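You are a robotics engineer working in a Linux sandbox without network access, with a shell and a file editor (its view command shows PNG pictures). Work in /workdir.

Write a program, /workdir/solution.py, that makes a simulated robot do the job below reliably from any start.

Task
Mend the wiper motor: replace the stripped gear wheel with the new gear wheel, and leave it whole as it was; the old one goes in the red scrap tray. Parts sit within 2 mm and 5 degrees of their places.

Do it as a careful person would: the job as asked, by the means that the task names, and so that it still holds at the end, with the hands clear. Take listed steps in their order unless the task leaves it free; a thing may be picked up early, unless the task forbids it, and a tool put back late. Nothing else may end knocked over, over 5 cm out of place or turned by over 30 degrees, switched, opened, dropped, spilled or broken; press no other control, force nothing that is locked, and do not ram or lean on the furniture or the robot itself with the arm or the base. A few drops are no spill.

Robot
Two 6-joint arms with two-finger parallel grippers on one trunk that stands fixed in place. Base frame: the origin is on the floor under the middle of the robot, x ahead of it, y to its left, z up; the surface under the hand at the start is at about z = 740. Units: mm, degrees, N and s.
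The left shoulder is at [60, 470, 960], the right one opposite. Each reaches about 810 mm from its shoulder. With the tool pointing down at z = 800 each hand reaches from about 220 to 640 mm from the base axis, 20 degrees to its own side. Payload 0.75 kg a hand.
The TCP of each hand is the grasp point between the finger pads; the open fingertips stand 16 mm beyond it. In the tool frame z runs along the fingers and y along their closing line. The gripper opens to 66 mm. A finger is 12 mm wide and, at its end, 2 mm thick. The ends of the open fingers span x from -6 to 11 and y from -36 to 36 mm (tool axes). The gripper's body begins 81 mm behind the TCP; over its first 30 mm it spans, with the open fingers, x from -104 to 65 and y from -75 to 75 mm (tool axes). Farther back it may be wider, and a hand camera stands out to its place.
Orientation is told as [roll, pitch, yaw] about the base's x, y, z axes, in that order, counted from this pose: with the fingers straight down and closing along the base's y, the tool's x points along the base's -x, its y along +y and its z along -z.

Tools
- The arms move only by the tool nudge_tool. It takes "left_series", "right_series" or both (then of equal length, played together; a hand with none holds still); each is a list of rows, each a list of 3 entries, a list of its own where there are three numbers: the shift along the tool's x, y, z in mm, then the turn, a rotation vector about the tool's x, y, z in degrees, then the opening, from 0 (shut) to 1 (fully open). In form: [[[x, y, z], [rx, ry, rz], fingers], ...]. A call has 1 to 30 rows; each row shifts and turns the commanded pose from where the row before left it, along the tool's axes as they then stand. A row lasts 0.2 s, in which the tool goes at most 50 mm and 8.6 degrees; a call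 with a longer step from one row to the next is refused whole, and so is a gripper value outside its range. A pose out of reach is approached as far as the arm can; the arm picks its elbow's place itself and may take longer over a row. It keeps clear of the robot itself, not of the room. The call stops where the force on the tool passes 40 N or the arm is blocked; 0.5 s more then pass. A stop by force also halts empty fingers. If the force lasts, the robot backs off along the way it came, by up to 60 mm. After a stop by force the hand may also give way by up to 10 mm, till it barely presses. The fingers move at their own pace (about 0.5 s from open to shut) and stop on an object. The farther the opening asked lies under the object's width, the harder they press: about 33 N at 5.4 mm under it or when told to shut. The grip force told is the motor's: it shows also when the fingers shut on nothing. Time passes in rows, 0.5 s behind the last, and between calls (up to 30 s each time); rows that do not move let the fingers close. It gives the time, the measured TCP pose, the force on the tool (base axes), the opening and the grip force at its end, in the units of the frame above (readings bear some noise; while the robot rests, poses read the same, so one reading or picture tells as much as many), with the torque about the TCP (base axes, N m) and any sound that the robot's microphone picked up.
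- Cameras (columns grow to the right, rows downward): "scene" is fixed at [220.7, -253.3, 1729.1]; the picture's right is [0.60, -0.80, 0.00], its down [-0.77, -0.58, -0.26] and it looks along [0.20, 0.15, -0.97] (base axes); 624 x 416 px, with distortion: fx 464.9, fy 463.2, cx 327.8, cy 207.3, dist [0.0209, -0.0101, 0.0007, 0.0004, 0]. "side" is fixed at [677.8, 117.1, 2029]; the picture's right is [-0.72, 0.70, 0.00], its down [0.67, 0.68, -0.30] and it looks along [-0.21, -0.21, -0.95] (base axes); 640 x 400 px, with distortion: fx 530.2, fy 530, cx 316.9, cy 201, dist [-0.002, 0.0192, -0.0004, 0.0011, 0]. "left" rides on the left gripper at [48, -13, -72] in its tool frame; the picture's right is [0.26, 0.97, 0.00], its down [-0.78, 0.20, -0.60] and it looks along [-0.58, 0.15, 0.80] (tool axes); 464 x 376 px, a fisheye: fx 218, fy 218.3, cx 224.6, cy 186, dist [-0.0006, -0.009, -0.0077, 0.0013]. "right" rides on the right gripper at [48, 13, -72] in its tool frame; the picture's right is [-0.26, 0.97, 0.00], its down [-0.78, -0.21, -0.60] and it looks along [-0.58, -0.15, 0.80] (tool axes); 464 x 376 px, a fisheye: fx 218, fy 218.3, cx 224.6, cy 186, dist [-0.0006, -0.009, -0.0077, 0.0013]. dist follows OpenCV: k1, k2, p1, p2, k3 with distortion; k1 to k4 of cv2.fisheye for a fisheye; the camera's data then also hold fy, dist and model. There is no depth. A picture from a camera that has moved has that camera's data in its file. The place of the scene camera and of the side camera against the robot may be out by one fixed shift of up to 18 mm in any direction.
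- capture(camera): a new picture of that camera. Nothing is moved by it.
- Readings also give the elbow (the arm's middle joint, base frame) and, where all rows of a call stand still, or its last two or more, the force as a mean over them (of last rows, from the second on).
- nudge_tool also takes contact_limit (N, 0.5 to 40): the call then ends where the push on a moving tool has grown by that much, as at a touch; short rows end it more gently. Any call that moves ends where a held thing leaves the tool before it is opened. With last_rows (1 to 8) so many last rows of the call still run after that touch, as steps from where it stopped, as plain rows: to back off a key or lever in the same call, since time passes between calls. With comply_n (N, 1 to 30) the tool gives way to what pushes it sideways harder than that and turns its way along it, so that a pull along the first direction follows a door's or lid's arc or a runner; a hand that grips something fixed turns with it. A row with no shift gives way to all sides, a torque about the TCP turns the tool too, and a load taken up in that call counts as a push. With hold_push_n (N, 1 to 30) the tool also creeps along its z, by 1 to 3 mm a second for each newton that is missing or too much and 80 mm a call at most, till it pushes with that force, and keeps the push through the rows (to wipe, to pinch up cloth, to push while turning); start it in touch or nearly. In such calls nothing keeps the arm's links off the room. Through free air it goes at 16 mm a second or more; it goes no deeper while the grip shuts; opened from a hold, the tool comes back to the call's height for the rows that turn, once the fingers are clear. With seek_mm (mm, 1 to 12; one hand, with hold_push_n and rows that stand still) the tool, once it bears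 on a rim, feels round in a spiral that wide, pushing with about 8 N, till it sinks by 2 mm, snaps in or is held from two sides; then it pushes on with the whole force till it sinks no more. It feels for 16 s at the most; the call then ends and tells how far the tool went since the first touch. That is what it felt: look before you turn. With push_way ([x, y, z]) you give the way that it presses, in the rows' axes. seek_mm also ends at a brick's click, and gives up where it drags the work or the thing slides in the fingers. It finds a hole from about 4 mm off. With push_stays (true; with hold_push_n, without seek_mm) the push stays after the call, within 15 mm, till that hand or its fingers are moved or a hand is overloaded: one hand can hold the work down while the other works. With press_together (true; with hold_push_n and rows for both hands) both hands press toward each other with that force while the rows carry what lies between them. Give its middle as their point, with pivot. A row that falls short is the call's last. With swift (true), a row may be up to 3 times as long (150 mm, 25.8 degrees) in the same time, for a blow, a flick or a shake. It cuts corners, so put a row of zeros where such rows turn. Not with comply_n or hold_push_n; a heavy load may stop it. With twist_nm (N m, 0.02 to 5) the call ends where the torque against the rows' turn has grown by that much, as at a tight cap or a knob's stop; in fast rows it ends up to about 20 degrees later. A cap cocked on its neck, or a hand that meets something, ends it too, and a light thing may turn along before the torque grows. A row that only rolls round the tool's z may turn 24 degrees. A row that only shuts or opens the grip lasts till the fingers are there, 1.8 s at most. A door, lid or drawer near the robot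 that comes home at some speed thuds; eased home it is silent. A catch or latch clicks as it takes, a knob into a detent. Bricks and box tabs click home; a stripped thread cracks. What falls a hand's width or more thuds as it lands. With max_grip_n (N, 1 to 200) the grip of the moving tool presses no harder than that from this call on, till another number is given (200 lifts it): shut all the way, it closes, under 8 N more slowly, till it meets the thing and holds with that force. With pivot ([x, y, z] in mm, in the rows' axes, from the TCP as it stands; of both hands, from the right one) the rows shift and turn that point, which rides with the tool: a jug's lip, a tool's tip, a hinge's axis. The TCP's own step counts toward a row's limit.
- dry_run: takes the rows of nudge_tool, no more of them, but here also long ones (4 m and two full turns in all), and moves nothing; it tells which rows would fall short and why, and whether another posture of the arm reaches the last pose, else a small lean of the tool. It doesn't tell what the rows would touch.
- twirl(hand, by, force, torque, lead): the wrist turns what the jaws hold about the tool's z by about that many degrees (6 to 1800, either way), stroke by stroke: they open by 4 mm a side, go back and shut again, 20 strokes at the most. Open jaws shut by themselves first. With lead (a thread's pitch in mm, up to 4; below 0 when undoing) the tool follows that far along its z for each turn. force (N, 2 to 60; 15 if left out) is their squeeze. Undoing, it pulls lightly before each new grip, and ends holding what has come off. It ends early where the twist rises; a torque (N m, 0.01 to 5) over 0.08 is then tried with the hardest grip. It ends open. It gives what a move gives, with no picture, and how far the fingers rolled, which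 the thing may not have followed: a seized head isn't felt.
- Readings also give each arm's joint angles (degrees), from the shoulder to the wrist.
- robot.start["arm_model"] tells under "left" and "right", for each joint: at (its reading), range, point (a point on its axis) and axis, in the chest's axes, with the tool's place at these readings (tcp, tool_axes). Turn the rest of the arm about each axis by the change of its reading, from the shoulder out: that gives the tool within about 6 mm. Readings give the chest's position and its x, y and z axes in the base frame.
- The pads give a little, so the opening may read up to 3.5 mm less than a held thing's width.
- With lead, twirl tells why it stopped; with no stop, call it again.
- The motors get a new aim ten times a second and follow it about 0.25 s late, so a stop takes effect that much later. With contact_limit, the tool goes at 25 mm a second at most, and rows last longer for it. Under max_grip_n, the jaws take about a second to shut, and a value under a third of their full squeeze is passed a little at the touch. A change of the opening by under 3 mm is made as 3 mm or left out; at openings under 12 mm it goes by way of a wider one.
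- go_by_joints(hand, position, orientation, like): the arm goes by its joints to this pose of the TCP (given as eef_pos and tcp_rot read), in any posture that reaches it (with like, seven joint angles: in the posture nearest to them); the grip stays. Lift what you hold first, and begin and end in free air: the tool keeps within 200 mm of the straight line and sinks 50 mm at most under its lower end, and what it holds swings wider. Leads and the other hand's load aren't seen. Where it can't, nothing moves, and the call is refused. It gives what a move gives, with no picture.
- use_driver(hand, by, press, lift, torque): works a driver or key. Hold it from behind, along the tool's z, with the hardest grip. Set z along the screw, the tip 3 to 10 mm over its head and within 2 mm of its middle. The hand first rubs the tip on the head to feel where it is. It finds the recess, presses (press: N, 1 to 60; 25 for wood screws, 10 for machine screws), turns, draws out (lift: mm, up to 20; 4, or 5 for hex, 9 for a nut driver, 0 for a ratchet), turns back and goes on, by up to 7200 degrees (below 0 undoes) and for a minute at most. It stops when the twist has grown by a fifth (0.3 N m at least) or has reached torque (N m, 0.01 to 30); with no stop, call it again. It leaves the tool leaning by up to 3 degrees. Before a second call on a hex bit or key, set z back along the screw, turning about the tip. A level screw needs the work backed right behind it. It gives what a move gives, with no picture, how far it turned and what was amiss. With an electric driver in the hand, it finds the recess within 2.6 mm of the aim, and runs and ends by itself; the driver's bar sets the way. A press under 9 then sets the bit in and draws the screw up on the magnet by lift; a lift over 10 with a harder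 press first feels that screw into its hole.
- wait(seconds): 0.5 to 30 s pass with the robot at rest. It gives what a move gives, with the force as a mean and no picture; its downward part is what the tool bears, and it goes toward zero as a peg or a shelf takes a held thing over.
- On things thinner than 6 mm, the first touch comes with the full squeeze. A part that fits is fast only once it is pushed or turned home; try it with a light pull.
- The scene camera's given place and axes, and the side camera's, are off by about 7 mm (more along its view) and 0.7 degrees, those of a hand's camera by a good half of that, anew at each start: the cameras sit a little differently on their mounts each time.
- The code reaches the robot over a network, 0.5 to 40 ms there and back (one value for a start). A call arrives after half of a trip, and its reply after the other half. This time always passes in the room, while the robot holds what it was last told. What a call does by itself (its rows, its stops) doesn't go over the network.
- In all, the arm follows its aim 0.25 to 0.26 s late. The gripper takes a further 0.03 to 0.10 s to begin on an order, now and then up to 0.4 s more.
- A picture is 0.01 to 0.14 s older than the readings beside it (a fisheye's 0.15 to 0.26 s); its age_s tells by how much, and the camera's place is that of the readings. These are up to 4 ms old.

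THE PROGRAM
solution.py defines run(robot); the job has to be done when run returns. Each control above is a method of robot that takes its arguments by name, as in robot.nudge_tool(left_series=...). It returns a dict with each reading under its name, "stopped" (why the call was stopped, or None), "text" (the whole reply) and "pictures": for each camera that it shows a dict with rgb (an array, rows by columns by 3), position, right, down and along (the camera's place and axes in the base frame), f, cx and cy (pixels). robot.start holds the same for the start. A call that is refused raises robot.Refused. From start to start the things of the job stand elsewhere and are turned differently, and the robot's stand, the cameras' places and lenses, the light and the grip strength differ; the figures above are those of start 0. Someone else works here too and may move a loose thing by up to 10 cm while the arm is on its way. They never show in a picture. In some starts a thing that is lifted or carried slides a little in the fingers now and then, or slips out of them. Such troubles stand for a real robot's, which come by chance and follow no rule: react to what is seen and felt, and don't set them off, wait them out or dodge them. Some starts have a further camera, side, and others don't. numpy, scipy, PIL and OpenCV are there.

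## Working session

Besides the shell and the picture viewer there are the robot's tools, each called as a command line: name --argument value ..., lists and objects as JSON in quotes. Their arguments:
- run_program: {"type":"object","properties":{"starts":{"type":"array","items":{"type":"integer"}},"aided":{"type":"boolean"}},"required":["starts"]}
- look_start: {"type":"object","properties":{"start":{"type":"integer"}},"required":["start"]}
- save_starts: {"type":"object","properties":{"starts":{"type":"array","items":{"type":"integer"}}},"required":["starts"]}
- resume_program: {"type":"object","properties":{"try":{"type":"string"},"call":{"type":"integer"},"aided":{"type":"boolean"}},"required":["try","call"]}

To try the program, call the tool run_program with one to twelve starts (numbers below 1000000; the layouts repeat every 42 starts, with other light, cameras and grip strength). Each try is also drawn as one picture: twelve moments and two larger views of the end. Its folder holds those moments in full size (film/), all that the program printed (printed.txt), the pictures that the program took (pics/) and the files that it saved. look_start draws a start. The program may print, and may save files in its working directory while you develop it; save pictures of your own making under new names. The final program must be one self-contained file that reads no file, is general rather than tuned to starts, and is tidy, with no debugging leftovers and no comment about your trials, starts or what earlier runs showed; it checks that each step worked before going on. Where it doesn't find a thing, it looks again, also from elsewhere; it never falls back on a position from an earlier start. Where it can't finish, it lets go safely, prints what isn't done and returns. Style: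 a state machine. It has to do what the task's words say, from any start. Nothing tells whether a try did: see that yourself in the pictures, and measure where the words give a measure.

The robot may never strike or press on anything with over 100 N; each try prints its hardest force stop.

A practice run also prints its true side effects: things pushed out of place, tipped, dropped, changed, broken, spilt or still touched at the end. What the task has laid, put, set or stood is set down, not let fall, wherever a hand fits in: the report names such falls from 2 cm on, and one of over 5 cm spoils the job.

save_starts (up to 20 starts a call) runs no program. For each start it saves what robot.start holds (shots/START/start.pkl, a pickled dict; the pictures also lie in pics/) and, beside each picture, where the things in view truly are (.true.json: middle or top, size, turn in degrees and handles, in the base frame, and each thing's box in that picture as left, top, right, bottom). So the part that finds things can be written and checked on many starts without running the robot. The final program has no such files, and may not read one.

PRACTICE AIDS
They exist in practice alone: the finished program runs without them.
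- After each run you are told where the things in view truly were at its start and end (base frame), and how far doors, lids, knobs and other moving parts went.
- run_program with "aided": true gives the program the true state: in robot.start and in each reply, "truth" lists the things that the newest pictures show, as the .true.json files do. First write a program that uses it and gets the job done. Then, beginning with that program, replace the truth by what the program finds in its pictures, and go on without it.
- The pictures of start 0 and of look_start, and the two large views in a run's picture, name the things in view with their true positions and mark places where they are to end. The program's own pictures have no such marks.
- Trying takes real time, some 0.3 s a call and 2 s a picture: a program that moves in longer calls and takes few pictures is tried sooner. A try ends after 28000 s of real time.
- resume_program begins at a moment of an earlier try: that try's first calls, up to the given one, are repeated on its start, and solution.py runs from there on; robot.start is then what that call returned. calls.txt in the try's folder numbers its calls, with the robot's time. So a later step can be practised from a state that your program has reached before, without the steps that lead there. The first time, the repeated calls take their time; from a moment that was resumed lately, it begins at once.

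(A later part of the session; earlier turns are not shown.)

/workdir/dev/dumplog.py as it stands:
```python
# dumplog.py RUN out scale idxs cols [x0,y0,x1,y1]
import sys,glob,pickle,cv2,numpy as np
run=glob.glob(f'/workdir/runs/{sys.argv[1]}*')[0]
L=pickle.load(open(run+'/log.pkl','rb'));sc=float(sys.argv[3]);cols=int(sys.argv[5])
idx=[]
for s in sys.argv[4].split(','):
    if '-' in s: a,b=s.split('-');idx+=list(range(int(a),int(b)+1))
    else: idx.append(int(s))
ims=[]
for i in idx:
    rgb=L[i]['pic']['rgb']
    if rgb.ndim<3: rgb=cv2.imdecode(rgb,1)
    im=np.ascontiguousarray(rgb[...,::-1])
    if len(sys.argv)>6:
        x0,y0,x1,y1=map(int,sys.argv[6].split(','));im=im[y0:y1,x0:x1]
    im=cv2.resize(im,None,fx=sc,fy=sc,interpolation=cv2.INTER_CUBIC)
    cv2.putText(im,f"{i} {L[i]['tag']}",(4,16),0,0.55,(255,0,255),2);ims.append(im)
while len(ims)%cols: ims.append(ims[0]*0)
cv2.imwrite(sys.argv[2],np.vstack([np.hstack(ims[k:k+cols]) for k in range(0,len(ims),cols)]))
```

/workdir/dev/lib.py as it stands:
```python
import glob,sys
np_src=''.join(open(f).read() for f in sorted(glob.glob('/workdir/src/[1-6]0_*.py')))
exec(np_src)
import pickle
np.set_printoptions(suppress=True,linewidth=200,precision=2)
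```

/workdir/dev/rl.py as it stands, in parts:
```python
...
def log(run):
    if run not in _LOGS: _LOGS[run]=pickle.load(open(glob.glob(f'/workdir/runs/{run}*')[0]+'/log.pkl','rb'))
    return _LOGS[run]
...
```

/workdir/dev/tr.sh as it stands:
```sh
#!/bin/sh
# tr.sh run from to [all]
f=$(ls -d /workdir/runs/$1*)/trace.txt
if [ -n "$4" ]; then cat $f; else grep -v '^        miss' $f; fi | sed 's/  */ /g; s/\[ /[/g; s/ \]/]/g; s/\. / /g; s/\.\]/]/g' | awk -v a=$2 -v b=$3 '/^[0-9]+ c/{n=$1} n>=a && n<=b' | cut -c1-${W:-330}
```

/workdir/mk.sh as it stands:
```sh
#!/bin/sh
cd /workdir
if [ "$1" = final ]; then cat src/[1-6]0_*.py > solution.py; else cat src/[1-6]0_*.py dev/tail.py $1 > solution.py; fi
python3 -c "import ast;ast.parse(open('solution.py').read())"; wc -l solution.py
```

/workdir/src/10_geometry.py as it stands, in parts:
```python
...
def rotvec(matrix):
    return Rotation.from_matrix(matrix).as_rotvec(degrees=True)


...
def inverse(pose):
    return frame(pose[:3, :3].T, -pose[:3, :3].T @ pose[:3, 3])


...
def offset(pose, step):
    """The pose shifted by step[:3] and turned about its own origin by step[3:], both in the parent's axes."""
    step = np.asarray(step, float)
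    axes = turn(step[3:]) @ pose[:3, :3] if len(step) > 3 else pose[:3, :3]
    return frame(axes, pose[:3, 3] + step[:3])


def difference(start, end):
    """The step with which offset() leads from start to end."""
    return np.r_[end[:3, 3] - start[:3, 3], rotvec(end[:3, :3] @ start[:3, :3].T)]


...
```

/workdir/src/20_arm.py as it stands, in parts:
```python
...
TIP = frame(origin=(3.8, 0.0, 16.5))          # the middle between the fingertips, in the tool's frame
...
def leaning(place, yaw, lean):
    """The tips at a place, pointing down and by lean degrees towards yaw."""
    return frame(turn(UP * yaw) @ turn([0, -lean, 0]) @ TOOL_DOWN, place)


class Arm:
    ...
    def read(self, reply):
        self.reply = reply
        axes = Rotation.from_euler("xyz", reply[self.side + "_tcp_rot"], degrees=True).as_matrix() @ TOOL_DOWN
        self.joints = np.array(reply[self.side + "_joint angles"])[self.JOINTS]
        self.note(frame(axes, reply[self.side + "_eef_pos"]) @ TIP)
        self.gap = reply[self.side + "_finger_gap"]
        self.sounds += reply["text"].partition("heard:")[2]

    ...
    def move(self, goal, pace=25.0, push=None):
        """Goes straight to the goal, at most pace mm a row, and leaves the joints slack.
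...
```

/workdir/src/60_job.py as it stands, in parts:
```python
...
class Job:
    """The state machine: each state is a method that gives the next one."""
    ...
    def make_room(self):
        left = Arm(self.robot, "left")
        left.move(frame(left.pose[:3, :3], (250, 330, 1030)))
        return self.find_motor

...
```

```bash
cd /workdir && W=330 dev/tr.sh 016_start9 0 40 all | sed 's/ mot \[[^]]*\]//; s/ drift.*//; s/array//g' | grep -v '^ miss' | cut -c1-215
```

```text
== make_room None t 0
== find_motor None t 3.8
0 c4 find_motor tip [-55.6 -183.1 953.4] err [-0 0 2.2 -1.3 0.7 -0.9] lm 0.82 F [-1 -0.8 0.2] g 65.9 [] w[392, -37, 778]/1
1 c6 find_motor tip [-106.6 -197.7 951.9] err [0.3 0.5 2.6 -1.3 0.8 1.4] lm 0.79 F [0.2 0.1 1.5] g 65.9 [] w[392, -37, 778]/1
2 c8 find_motor tip [-69.1 -92.6 917.5] err [0.4 -0.1 3 -1.3 0.9 3.1] lm 0.83 F [-0.2 0 0.7] g 65.9 [] w[392, -37, 778]/1
== find_things None t 12.2
3 c10 find_things tip [-140.8 -131.5 850.8] err [0.2 0.4 3.3 -1.3 0.8 3.5] lm 0.62 F [0.1 -0.7 -0.2] g 65.9 [] w[392, -37, 778]/1
4 c12 find_things tip [-166.2 -43.6 835] err [0.2 0 3.5 -1.4 0.4 3.4] lm 0.90 F [-0.5 -3.8 -0.5] g 65.9 [('new', 0.07), ('new', 0.18), ('new', 0.13)] w[392, -37, 778]/1
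 new gear wheel False [0.23, 0.16] None
5 c14 find_things tip [-167.6 -76.2 855.5] err [-0.3 0.4 4.2 -1.4 0.5 3.8] lm 0.77 F [0.2 0.1 1] g 65.9 [] w[392, -37, 778]/1
6 c16 find_things tip [225.5 -227.2 844.3] err [-1.3 0.4 4.2 -1.4 0.8 3.4] lm 0.90 F [-5.7 -2.6 -0.6] g 65.9 [('new', 0.3), ('new', 0.27), ('new', 0.0)] w[392, -37, 778]/1
 new gear wheel False [0.33, 0.29, 0.28, 0.27] None
7 c18 find_things tip [-111.8 -173.3 955.2] err [0.7 -0.2 3.6 -1.4 0.7 3.5] lm 0.76 F [0.9 1.8 1.5] g 65.9 [] w[392, -37, 778]/1
8 c20 find_things tip [-88.3 -350.6 857] err [0.7 -0.2 3.6 -1.4 0.7 3.5] lm 0.00 F [1.9 1.1 -0.1] g 65.9 [] w[392, -37, 778]/1
9 c22 find_things tip [-103 -329.3 840.3] err [0.7 -0.2 3.6 -1.4 0.7 3.5] lm 0.48 F [-1.8 -1.8 -1.9] g 65.9 [('new', 0.07), ('new', 0.07), ('new', 0.05)] w[392, -37, 778]/1
 new gear wheel True [0.77, 0.75, 0.74, 0.6] (([-74.3, -320.9, 769.2]), ([15.2, -37.3]))
10 c24 find_things tip [72.6 -269.6 858.6] err [-0.2 2 1.8 -0.9 1.3 3.6] lm 0.81 F [-3.4 -1.7 -0.4] g 65.9 [] w[392, -37, 778]/1
11 c26 find_things tip [49.7 -227 858.4] err [-0.7 1.7 2.3 -1.2 1.2 3.6] lm 0.79 F [-2.3 -2.7 0] g 65.9 [('scr', 0.05), ('scr', 0.06), ('scr', 0.07)] w[392, -37, 778]/1
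 scrap tray True [0.83, 0.83, 0.44, 0.44] (([79.6, -224.6, 767]), ([0., -0]))
== plan None t 41.3
== approach cover t 41.3
12 c29 approach tip [-21.6 -37.1 819.8] err [-0.7 0.8 1.6 -1.7 0.2 3.4] lm 0.93 F [-2.9 -4.4 -0.2] g 55.0 [] g[377, 9, 805]/1 w[392, -37, 778]/1
== grasp cover t 46.2
13 c31 grasp tip [-20.8 -36.2 815.5] err [-0.7 1.2 1.5 -1.5 0.2 3.5] lm 0.93 F [-1.3 -2.3 -0.2] g 55.0 [] g[377, 9, 805]/1 w[392, -37, 778]/1
14 c33 grasp tip [-21.1 -32.3 797.8] err [-0.8 0.8 1.8 -1.6 0.2 3.4] lm 0.88 F [-1.9 -3.1 -0.4] g 55.0 [] g[377, 9, 805]/1 w[392, -37, 778]/1
15 c35 grasp tip [-20.8 -30 789.5] err [-0.8 -0 1.7 -1.8 0.3 3.3] lm 0.92 F [1.1 1.2 0.3] g 55.0 [] g[377, 9, 805]/1 w[392, -37, 778]/1
16 c37 grasp tip [-20.5 -30.3 787] err [-0.6 0.9 1.9 -1.5 0.3 3.3] lm 0.94 F [-1.1 -3.8 0.3] g 55.0 [] g[377, 9, 805]/1 w[392, -37, 778]/1
17 c39 grasp tip [-20.3 -31.3 784.2] err [-0.5 0.5 1.9 -1.7 0.3 3.3] lm 0.92 F [-0.5 0.2 1.2] g 55.0 [] g[377, 9, 805]/1 w[392, -37, 778]/1
18 c41 grasp tip [-20.4 -30.6 781.8] err [-0.8 0.7 1.9 -1.7 0.4 3.3] lm 0.91 F [1.5 0.7 0.1] g 55.0 [] g[377, 9, 805]/1 w[392, -37, 778]/1
== let_go cover t 69.4
== check cover t 73.4
19 c45 check tip [-47.2 -65.7 778.5] err [-4.4 -1.3 1.6 -1.5 0.5 3.4] lm 0.79 F [1.2 2.5 -1] g 54.9 [] g[382, 12, 805]/1 w[397, -34, 778]/1
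 HOME cover False 0.0 [0.3 0.3 -0.1] 0.6 
20 c48 check tip [-24.3 -36.3 856.2] err [-3.8 -2 3 -1.2 0.8 3.1] lm 0.90 F [-1.4 -2.2 -0.2] g 54.9 [('cov', 0.0), ('cov', 0.0)] g[382, 12, 805]/1 w[397, -34, 778]/1
 cover True [0.88] (([0.5, 0.6, 803.4]), ([-0., 0]))
== plan cover t 78.5
== approach cover t 78.5
21 c51 approach tip [-25.6 -36.2 849] err [-2.9 -1.9 3.3 -1.2 0.8 3.1] lm 0.98 F [-1.7 -3.4 0.1] g 54.9 [] g[382, 12, 805]/1 w[397, -34, 778]/1
 cover True [0.89] (([0.5, 0.7, 803.7]), ([-0., 0]))
22 c53 approach tip [-19.6 -31.1 797.3] err [-3.3 -1 2.1 -1.5 0.4 3.1] lm 0.91 F [-0.4 -0.8 -0.1] g 54.9 [] g[382, 12, 805]/1 w[397, -34, 778]/1
== grasp cover t 84.2
 cover True [0.85] (([0.8, 0.6, 803.9]), ([-0., 0]))
23 c55 grasp tip [-20.4 -31.6 797.3] err [-2.9 -1 2 -1.6 0.3 3.1] lm 0.93 F [-2.2 -2.3 -0.5] g 54.9 [] g[382, 12, 805]/1 w[397, -34, 778]/1
 cover True [0.81] (([0.9, 0.8, 803.8]), ([-0., 0]))
24 c57 grasp tip [-15.9 -26.1 787.3] err [-2.7 -0.7 1.9 -1.6 0.3 3.1] lm 0.94 F [-2.8 -3.5 0.3] g 54.9 [] g[382, 12, 805]/1 w[397, -34, 778]/1
 cover True [0.72] (([0.5, 0.7, 803.9]), ([0., 0]))
25 c59 grasp tip [-17.3 -25.9 780] err [-2.6 -0.9 2.1 -1.7 0.4 3.1] lm 0.95 F [-1 -1.8 -0.7] g 54.9 [] g[382, 12, 805]/1 w[397, -34, 778]/1
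 cover True [0.69] (([0.7, 0.8, 803.7]), ([0., 0]))
26 c61 grasp tip [-15.1 -24.8 779.4] err [-2.5 -0.9 1.7 -1.6 0.4 3] lm 0.93 F [-2.8 -6.5 -1] g 55.0 [] g[382, 12, 805]/1 w[397, -34, 778]/1
 cover True [0.66] (([0.7, 0.8, 803.7]), ([0., 0]))
27 c63 grasp tip [-14.2 -24.3 780.7] err [-2.4 -0.9 1.9 -1.7 0.4 3] lm 0.96 F [-4.4 -6.2 -0.5] g 55.4 [] g[382, 12, 805]/1 w[397, -34, 778]/1
 cover True [0.66] (([0.8, 1 , 803.6]), ([-0., 0]))
28 c65 grasp tip [-13.8 -23.8 781.2] err [-2.3 -0.9 1.7 -1.6 0.4 3] lm 0.94 F [-5.9 -10 -0.5] g 55.8 [] g[382, 12, 805]/1 w[396, -34, 778]/1
 REPLY 66 1.0]] | heard: pop | stopped in row 2 (right hand): the held thing left the tool; the commanded pose is now the measured one
== recover cover t 106.9
 REPLY 67 heard: snap
== find_motor cover t 109.3
29 c69 find_motor tip [-33.9 196.7 951.2] err [-0 0 0.3 1.7 -0.3 24.9] lm 0.68 F [0.8 1.7 2] g 0.0 [] g[396, 24, 805]/1 w[410, -22, 778]/1
== give_up cover t 112.6
== withdraw cover t 112.6
```

```bash
cd /workdir && W=330 dev/tr.sh 016_start9 5 16 all | sed 's/ err.*//; s/array//g' | cut -c1-150 | grep -v "^==\|^ [ns]"; sed -n '19,24p' runs/016_start9/calls.txt | cut -c1-260; python3 - <<'EOF'
exec(open('/workdir/dev/rl.py').read())
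for i,e in enumerate(log('016_start9')[5:16]): print(i+5,e['q'].round())
EOF
```

```text
5 c14 find_things tip [-167.6 -76.2 855.5]
 miss [-7.1 -61.5 -0.5 -0.5 1.5 -2.2] p 25.0 push None drift [1.58, 1.27, -1.4, 0.02, 1.54, -0.06] heave 3.1
6 c16 find_things tip [225.5 -227.2 844.3]
 miss [-3.1 -42.9 5.5 -1.2 0.2 -2] p 25.0 push None drift [2.06, 1.46, -1.88, 0.31, 1.55, 0.25] heave 2.6
7 c18 find_things tip [-111.8 -173.3 955.2]
 miss [-7.2 -39.8 7.9 -0.4 0.7 -1.8] p 25.0 push None drift [2.54, 1.94, -2.36, 0.22, 1.07, 0.73] heave 2.6
8 c20 find_things tip [-88.3 -350.6 857]
 miss [-8.5 -37 5.5 -0.7 0.4 -1.9] p 25.0 push None drift [3.02, 2.42, -2.84, 0.46, 0.59, 1.21] heave 2.6
9 c22 find_things tip [-103 -329.3 840.3]
 miss [-7.1 -35.8 -1.7 -0.2 0.8 -1.8] p 25.0 push None drift [3.5, 2.9, -3.32, 0.46, 1.07, 1.69] heave 2.6
10 c24 find_things tip [72.6 -269.6 858.6]
 miss [-10.8 -31.9 -2.6 -0.4 0.8 -2.1] p 25.0 push None drift [3.98, 3.38, -3.8, 0.34, 1.55, 1.99] heave 2.6
11 c26 find_things tip [49.7 -227 858.4]
 miss [-18.5 -30.9 -8.9 -1.3 1.2 -1.5] p 25.0 push None drift [4.05, 3.86, -4.28, 0.47, 2.03, 1.51] heave 2.6
12 c29 approach tip [-21.6 -37.1 819.8]
 miss [-17.9 -31.8 -11.7 -1.9 1.5 -1.1] p 10 push None drift [4.23, 4.34, -4.76, 0.44, 2.51, 1.1] heave 2.6
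13 c31 grasp tip [-20.8 -36.2 815.5]
 miss [-20.2 -30.8 -16.1 -2.3 1.7 -0.4] p 4 push None drift [4.27, 4.82, -5.24, 0.44, 2.99, 0.99] heave 2.6
14 c33 grasp tip [-21.1 -32.3 797.8]
 miss [-20.8 -29.6 -18.4 -2.6 1.9 -0.2] p 4 push None drift [4.24, 5.3, -5.72, 0.44, 3.47, 0.99] heave 2.6
15 c35 grasp tip [-20.8 -30 789.5]
 miss [-20.6 -31.4 -21.3 -3.2 2.2 -0.4] p 4 push None drift [4.24, 5.78, -6.2, 0.44, 3.95, 0.99] heave 2.6
16 c37 grasp tip [-20.5 -30.3 787]
 miss [-20.2 -31.3 -23.6 -3.7 2.5 -0.4] p 4 push None drift [4.26, 6.26, -6.68, 0.45, 4.43, 0.99] heave 2.6
19 32.5 s nudge_tool
20 32.6 s capture
21 35.1 s nudge_tool
22 35.1 s capture
23 38.8 s nudge_tool
24 38.8 s capture
5 [70. 23. 96. -1. 60.  3.]
6 [25. 47. 57.  1. 62.  0.]
7 [ 57.   5. 102.  -0.  73.   3.]
8 [ 30.  -4. 135.   1.  49.  -2.]
9 [ 36.  -2. 136.   1.  45.  -0.]
10 [28. 24. 93.  1. 63.  1.]
11 [35. 25. 92.  0. 63.  3.]
12 [57. 34. 85.  0. 46.  1.]
13 [56. 35. 84.  2. 46. -1.]
14 [56. 38. 83.  2. 45. -1.]
15 [56. 39. 82.  2. 45. -2.]
```

```bash
cd /workdir && W=330 dev/tr.sh 016_start9 0 5 all | sed 's/ err.*//; s/array//g' | cut -c1-150 | grep -v "^==\|^ [ns]"; python3 - <<'EOF'
exec(open('/workdir/dev/rl.py').read())
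for i,e in enumerate(log('016_start9')[:6]): print(i,e['q'].round(),e['read'][:3,3])
EOF
sed -n '9,14p' runs/016_start9/calls.txt; ls runs/016_start9 | head
```

```text
 miss [-0 0.8 3.3 -0.8 -0.7 0.2] p 25 push None drift [0.21, 0.19, -0.03, 0.0, 0.13, 0.1] heave 3.0
 miss [0.2 -0 1.3 0.1 -0.5 0] p 25.0 push None drift [-0.09, 0.2, -0.12, 0.0, 0.16, -0.11] heave 3.5
0 c4 find_motor tip [-55.6 -183.1 953.4]
 miss [3.5 -1 1.4 0.1 -0.4 -0.1] p 25.0 push None drift [0.16, 0.21, 0.0, 0.15, 0.18, 0.01] heave 3.5
1 c6 find_motor tip [-106.6 -197.7 951.9]
 miss [-2.3 -1.3 -3.3 -0.6 0 0.1] p 25.0 push None drift [-0.02, 0.14, -0.28, 0.15, 0.22, -0.15] heave 3.5
2 c8 find_motor tip [-69.1 -92.6 917.5]
 miss [4.3 0.8 1.5 -0 -0.5 -0.1] p 25.0 push None drift [0.14, 0.12, 0.04, 0.15, 0.1, -0.26] heave 3.5
3 c10 find_things tip [-140.8 -131.5 850.8]
 miss [16.2 -52.3 3.3 -0.8 -0.4 -3.4] p 25.0 push None drift [0.62, 0.6, -0.44, 0.15, 0.58, -0.55] heave 3.5
4 c12 find_things tip [-166.2 -43.6 835]
 miss [8.5 -45.5 5.9 -0.9 -0.2 -2.3] p 25.0 push None drift [1.1, 0.79, -0.92, 0.5, 1.06, -0.54] heave 3.1
5 c14 find_things tip [-167.6 -76.2 855.5]
 miss [-7.1 -61.5 -0.5 -0.5 1.5 -2.2] p 25.0 push None drift [1.58, 1.27, -1.4, 0.02, 1.54, -0.06] heave 3.1
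0 [49. 10. 95. -0. 75.  0.] [ 320.15 -170.04  951.27]
1 [ 54.   1. 107.  -0.  70.  -1.] [ 268.12 -184.    949.38]
2 [58. 23. 82. -0. 73.  2.] [305.79 -79.02 914.42]
3 [ 64.  16. 108.  -1.  54.   3.] [ 233.94 -118.74  847.47]
4 [72. 30. 89. -1. 61.  4.] [208.05 -30.78 831.41]
5 [70. 23. 96. -1. 60.  3.] [207.27 -63.85 851.26]
9 14.8 s nudge_tool
10 14.8 s capture
11 17.0 s nudge_tool
12 17.0 s capture
13 18.9 s nudge_tool
14 18.9 s capture
calls.txt
film
film.png
log.pkl
pics
printed.txt
solution.py
trace.txt
```

```bash
cd /workdir && cat > dev/x_short.py <<'EOF'

def run(robot):
    J = Job(robot); J.make_room(); arm = J.hand.arm
    def rows_to(goal, n=12):
        rows = []; cmd = arm.command; whole = difference(cmd, goal); start = cmd
        for k in range(1, n + 1):
            t = offset(start, whole * k / n); st = TIP @ inverse(cmd) @ t @ inverse(TIP); cmd = t
            rows.append([st[:3, 3].tolist(), rotvec(st[:3, :3]).tolist(), 1.0])
        return rows
    arm.move(leaning(np.array([300., -100, 860]), 60, 0))
    for place, yaw, lean in (((190, 20, 835), 75, 0), ((230, 20, 835), 72, 0), ((210, 20, 835), 72, 0), ((250, 100, 835), 72, 0), ((200, -100, 835), 70, 0), ((170, -200, 835), 68, 0), ((250, -40, 800), 66, 15), ((900, 0, 850), 30, 0)):
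        r = robot.dry_run(right_series=rows_to(leaning(np.array(place, float), yaw, lean), 20))
        print(place, {k: (v if k != 'text' else v[:330]) for k, v in r.items() if k != 'pictures'})
    g = leaning(np.array([190., 20, 835]), 75, 0)
    r = robot.nudge_tool(right_series=rows_to(g)); t = r['text']; print([l[:200] for l in t.split('\n') if not l.startswith(('left_', 'right_', 'chest'))], r['right_eef_pos'], r['stopped'])
EOF
./mk.sh dev/x_short.py
```

```text
1494 solution.py
```

run_program --starts '[9]' --aided true

```text
start 9: the program ran to its end; ended at 11 s after 11 calls; force stops 0; side effects: none; picture: runs/017_start9/film.png
truly, at the start (base frame, mm): new gear wheel middle [300.0, -306.0, 761.0], turned 58.0 degrees; gear case cover middle [377.0, 9.0, 805.0], turned -90.0 degrees; scrap top [457.0, -215.0, 756.0], turned -90.0 degrees; wiper motor middle [392.0, -37.0, 778.0], turned -90.0 degrees; yellow work board middle [402.0, -10.0, 761.0], turned -90.0 degrees; red scrap tray middle [457.0, -215.0, 767.0], turned -90.0 degrees; wiper motor leaflet middle [746.0, 47.0, 873.0], turned -91.0 degrees
truly, at the end (base frame, mm): new gear wheel middle [300.0, -306.0, 761.0], turned 58.0 degrees; gear case cover middle [377.0, 9.0, 805.0], turned -90.0 degrees; scrap top [457.0, -215.0, 756.0], turned -90.0 degrees; yellow work board middle [402.0, -10.0, 761.0], turned -90.0 degrees; wiper motor middle [392.0, -37.0, 778.0], turned -90.0 degrees; red scrap tray middle [457.0, -215.0, 767.0], turned -90.0 degrees
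2.0]}, {'name': 'red scrap tray', 'centre': [457.0, -215.0, 767.0], 'size': [120.0, 110.0, 30.0], 'yaw': -90.0, 'tilt': 0, 'foot_top_z': [752.0, 782.0]}]}
(250, -40, 800) {'stopped': None, 'text': 'every row is in reach', 'every row is in reach': '', 'truth': [{'name': 'new gear wheel', 'centre': [300.0, -306.0, 761.0], 'size': [59.0, 59.0, 54.0], 'yaw': 58.0, 'tilt': 47, 'foot_top_z': [712.0, 810.0]}, {'name': 'gear case cover', 'centre': [377.0, 9.0, 805.0], 'size': [72.0, 72.0, 21.0], 'yaw': -90.0, 'tilt': 1, 'foot_top_z': [794.0, 816.0]}, {'name': 'scrap', 'top': [457.0, -215.0, 756.0], 'size': [114.0, 104.0], 'yaw': -90.0}, {'name': 'wiper motor', 'centre': [392.0, -37.0, 778.0], 'size': [179.0, 108.0, 53.0], 'yaw': -90.0, 'tilt': 1, 'foot_top_z': [750.0, 806.0]}, {'name': 'yellow work board', 'centre': [402.0, -10.0, 761.0], 'size': [550.0, 300.0, 42.0], 'yaw': -90.0, 'tilt': 0, 'foot_top_z': [740.0, 782.0]}, {'name': 'red scrap tray', 'centre': [457.0, -215.0, 767.0], 'size': [120.0, 110.0, 30.0], 'yaw': -90.0, 'tilt': 0, 'foot_top_z': [752.0, 782.0]}]}
(900, 0, 850) {'stopped': None, 'text': 'right hand would fall short: row 7, 8, 9, 10, 11, 12, 13, 14, 15, 16, 17, 18, 19, 20 (row 7: joint 2 at its end (1 is at the shoulder); short by 17.0 mm and 1.0 degrees; no clear posture reaches the last pose from here)', 'right hand would fall short': 'row 7, 8, 9, 10, 11, 12, 13, 14, 15, 16, 17, 18, 19, 20 (row 7: joint 2 at its end (1 is at the shoulder); short by 17.0 mm and 1.0 degrees; no clear posture reaches the last pose from here)', 'truth': [{'name': 'new gear wheel', 'centre': [300.0, -306.0, 761.0], 'size': [59.0, 59.0, 54.0], 'yaw': 58.0, 'tilt': 47, 'foot_top_z': [712.0, 810.0]}, {'name': 'gear case cover', 'centre': [377.0, 9.0, 805.0], 'size': [72.0, 72.0, 21.0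], 'yaw': -90.0, 'tilt': 1, 'foot_top_z': [794.0, 816.0]}, {'name': 'scrap', 'top': [457.0, -215.0, 756.0], 'size': [114.0, 104.0], 'yaw': -90.0}, {'name': 'wiper motor', 'centre': [392.0, -37.0, 778.0], 'size': [179.0, 108.0, 53.0], 'yaw': -90.0, 'tilt': 1, 'foot_top_z': [750.0, 806.0]}, {'name': 'yellow work board', 'centre': [402.0, -10.0, 761.0], 'size': [550.0, 300.0, 42.0], 'yaw': -90.0, 'tilt': 0, 'foot_top_z': [740.0, 782.0]}, {'name': 'red scrap tray', 'centre': [457.0, -215.0, 767.0], 'size': [120.0, 110.0, 30.0], 'yaw': -90.0, 'tilt': 0, 'foot_top_z': [752.0, 782.0]}]}
['time: 10.6', "right joints allow a turn about the tool's z of: [170.0, -170.0]"] [195.3, 20.4, 849.9] None
```

```bash
cd /workdir && sed "s/'truth'.*//" runs/017_start9/printed.txt | cut -c1-260; python3 - <<'EOF'
exec(open('/workdir/dev/rl.py').read())
L=log('016_start9')
for i in (3,4,5): print(L[i]['read'].round(2)[:3].tolist(), L[i]['base'][:3,3])
EOF
python3 dev/dumplog.py 2>&1 | tail -1; ls runs/016_start9/film | head -3
```

```text
(190, 20, 835) {'stopped': None, 'text': 'every row is in reach', 'every row is in reach': '', 
(230, 20, 835) {'stopped': None, 'text': 'every row is in reach', 'every row is in reach': '', 
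(210, 20, 835) {'stopped': None, 'text': 'every row is in reach', 'every row is in reach': '', 
(250, 100, 835) {'stopped': None, 'text': 'right hand would fall short: row 20 (row 20: joint 2 at its end (1 is at the shoulder); short by 9.0 mm and 0.0 degrees; no clear posture reaches the last pose from here; it does with the tool turned by [14.0, -5.0, 0
(200, -100, 835) {'stopped': None, 'text': 'every row is in reach', 'every row is in reach': '', 
(170, -200, 835) {'stopped': None, 'text': 'every row is in reach', 'every row is in reach': '', 
(250, -40, 800) {'stopped': None, 'text': 'every row is in reach', 'every row is in reach': '', 
(900, 0, 850) {'stopped': None, 'text': 'right hand would fall short: row 7, 8, 9, 10, 11, 12, 13, 14, 15, 16, 17, 18, 19, 20 (row 7: joint 2 at its end (1 is at the shoulder); short by 17.0 mm and 1.0 degrees; no clear posture reaches the last pose from here)
['time: 10.6', "right joints allow a turn about the tool's z of: [170.0, -170.0]"] [195.3, 20.4, 849.9] None
[[-0.49, -0.87, 0.02, 233.94], [-0.87, 0.49, 0.02, -118.74], [-0.03, -0.01, -1.0, 847.47]] [-374.58  -12.34    0.  ]
[[-0.37, -0.93, 0.02, 208.05], [-0.93, 0.37, 0.01, -30.78], [-0.02, -0.02, -1.0, 831.41]] [-374.24  -11.74    0.  ]
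[[-0.39, -0.92, 0.01, 207.27], [-0.92, 0.39, 0.01, -63.85], [-0.01, -0.01, -1.0, 851.26]] [-374.23  -11.51    0.  ]
IndexError: list index out of range
00_0s.png
01_12s.png
02_19s.png
```

View /workdir/runs/016_start9/film.png

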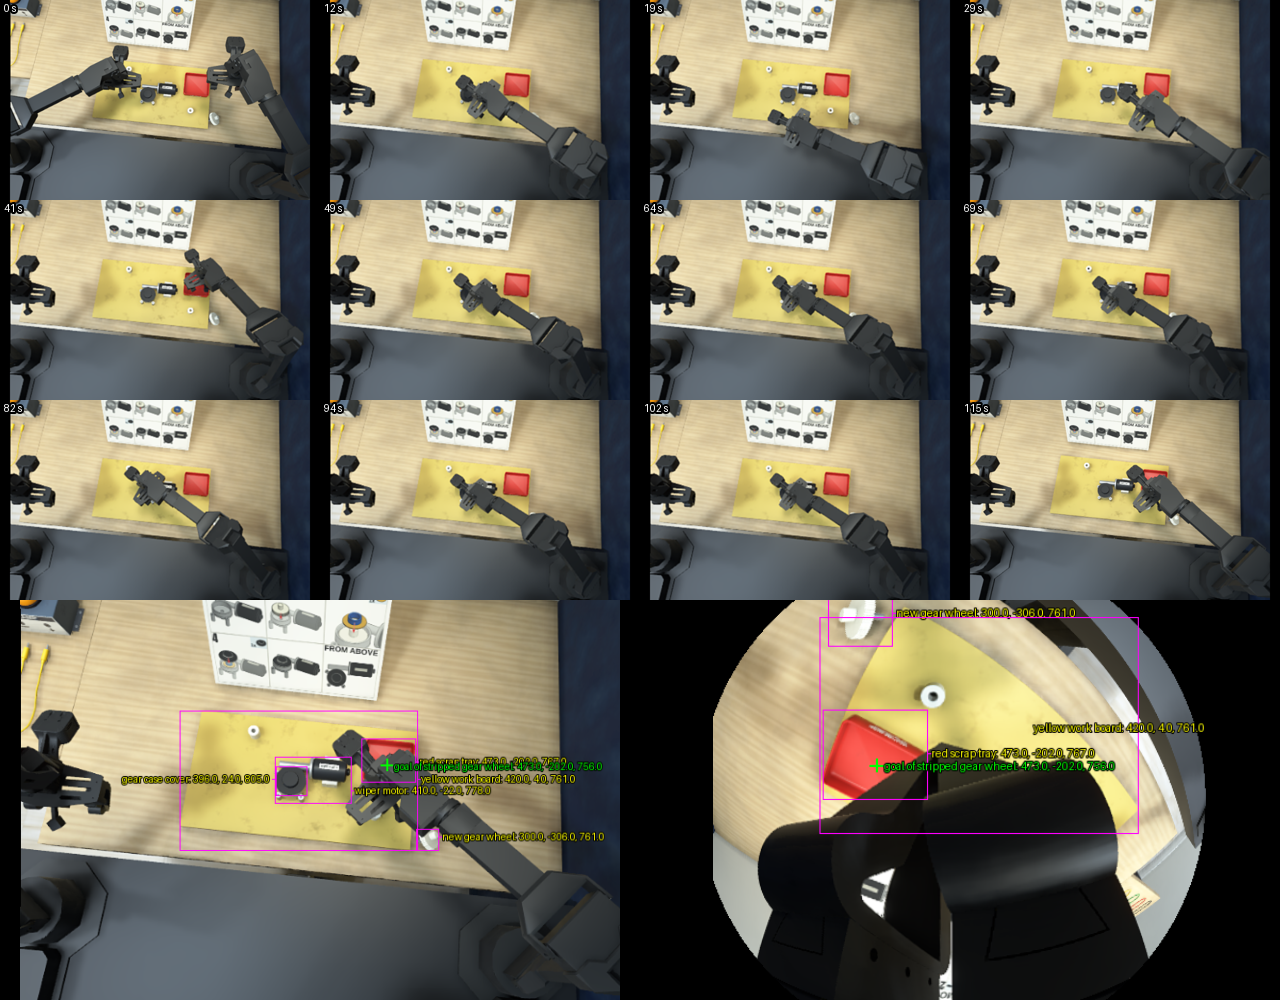

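```bash
cd /workdir && cat > solution.py <<'EOF'
def run(robot):
    s = robot.start
    print(s['stopped'], [l[:300] for l in s['text'].split('\n') if not l.startswith(('left_', 'chest', 'truth'))][:16])
EOF
sed -n '7,13p' runs/016_start9/calls.txt
```

```text
7 12.2 s nudge_tool
8 12.2 s capture
9 14.8 s nudge_tool
10 14.8 s capture
11 17.0 s nudge_tool
12 17.0 s capture
13 18.9 s nudge_tool
```

resume_program --try "016_start9" --call 11

```text
start 9: the program ran to its end; ended at 17 s after 0 calls; force stops 0; side effects: none; picture: runs/018_start9/film.png
truly, at the start (base frame, mm): new gear wheel middle [300.0, -306.0, 761.0], turned 58.0 degrees; gear case cover middle [377.0, 9.0, 805.0], turned -90.0 degrees; scrap top [457.0, -215.0, 756.0], turned -90.0 degrees; wiper motor middle [392.0, -37.0, 778.0], turned -90.0 degrees; yellow work board middle [402.0, -10.0, 761.0], turned -90.0 degrees; red scrap tray middle [457.0, -215.0, 767.0], turned -90.0 degrees; wiper motor leaflet middle [746.0, 47.0, 873.0], turned -91.0 degrees
truly, at the end (base frame, mm): new gear wheel middle [300.0, -306.0, 761.0], turned 58.0 degrees; gear case cover middle [377.0, 9.0, 805.0], turned -90.0 degrees; scrap top [457.0, -215.0, 756.0], turned -90.0 degrees; wiper motor middle [392.0, -37.0, 778.0], turned -90.0 degrees; yellow work board middle [402.0, -10.0, 761.0], turned -90.0 degrees; red scrap tray middle [457.0, -215.0, 767.0], turned -90.0 degrees
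None ['time: 17.0', 'right_eef_pos: [209.4, -27.2, 847.8]', 'right_tcp_rot: [-1.0, -0.9, 68.0]', 'right_contact_force: [-0.8, -5.1, -0.3]', 'right_wrist_torque: [-0.03, -0.01, 0.03]', 'right_finger_gap: 65.9', 'right_finger_force: 0.1', 'right_joint angles: [71.8, 29.8, 0.0, 88.7, -1.2, 60.7, 4.4]', 'right_elbow: [123.0, -279.0, 1191.0]', "right hand out of reach, approached as far as the arm can: row 6 (row 6: the arm would meet the robot's body; short by 24.0 mm and 2.0 degrees)", "right joints allow a turn about the tool's z of: [120.0, 0.0]"]
```

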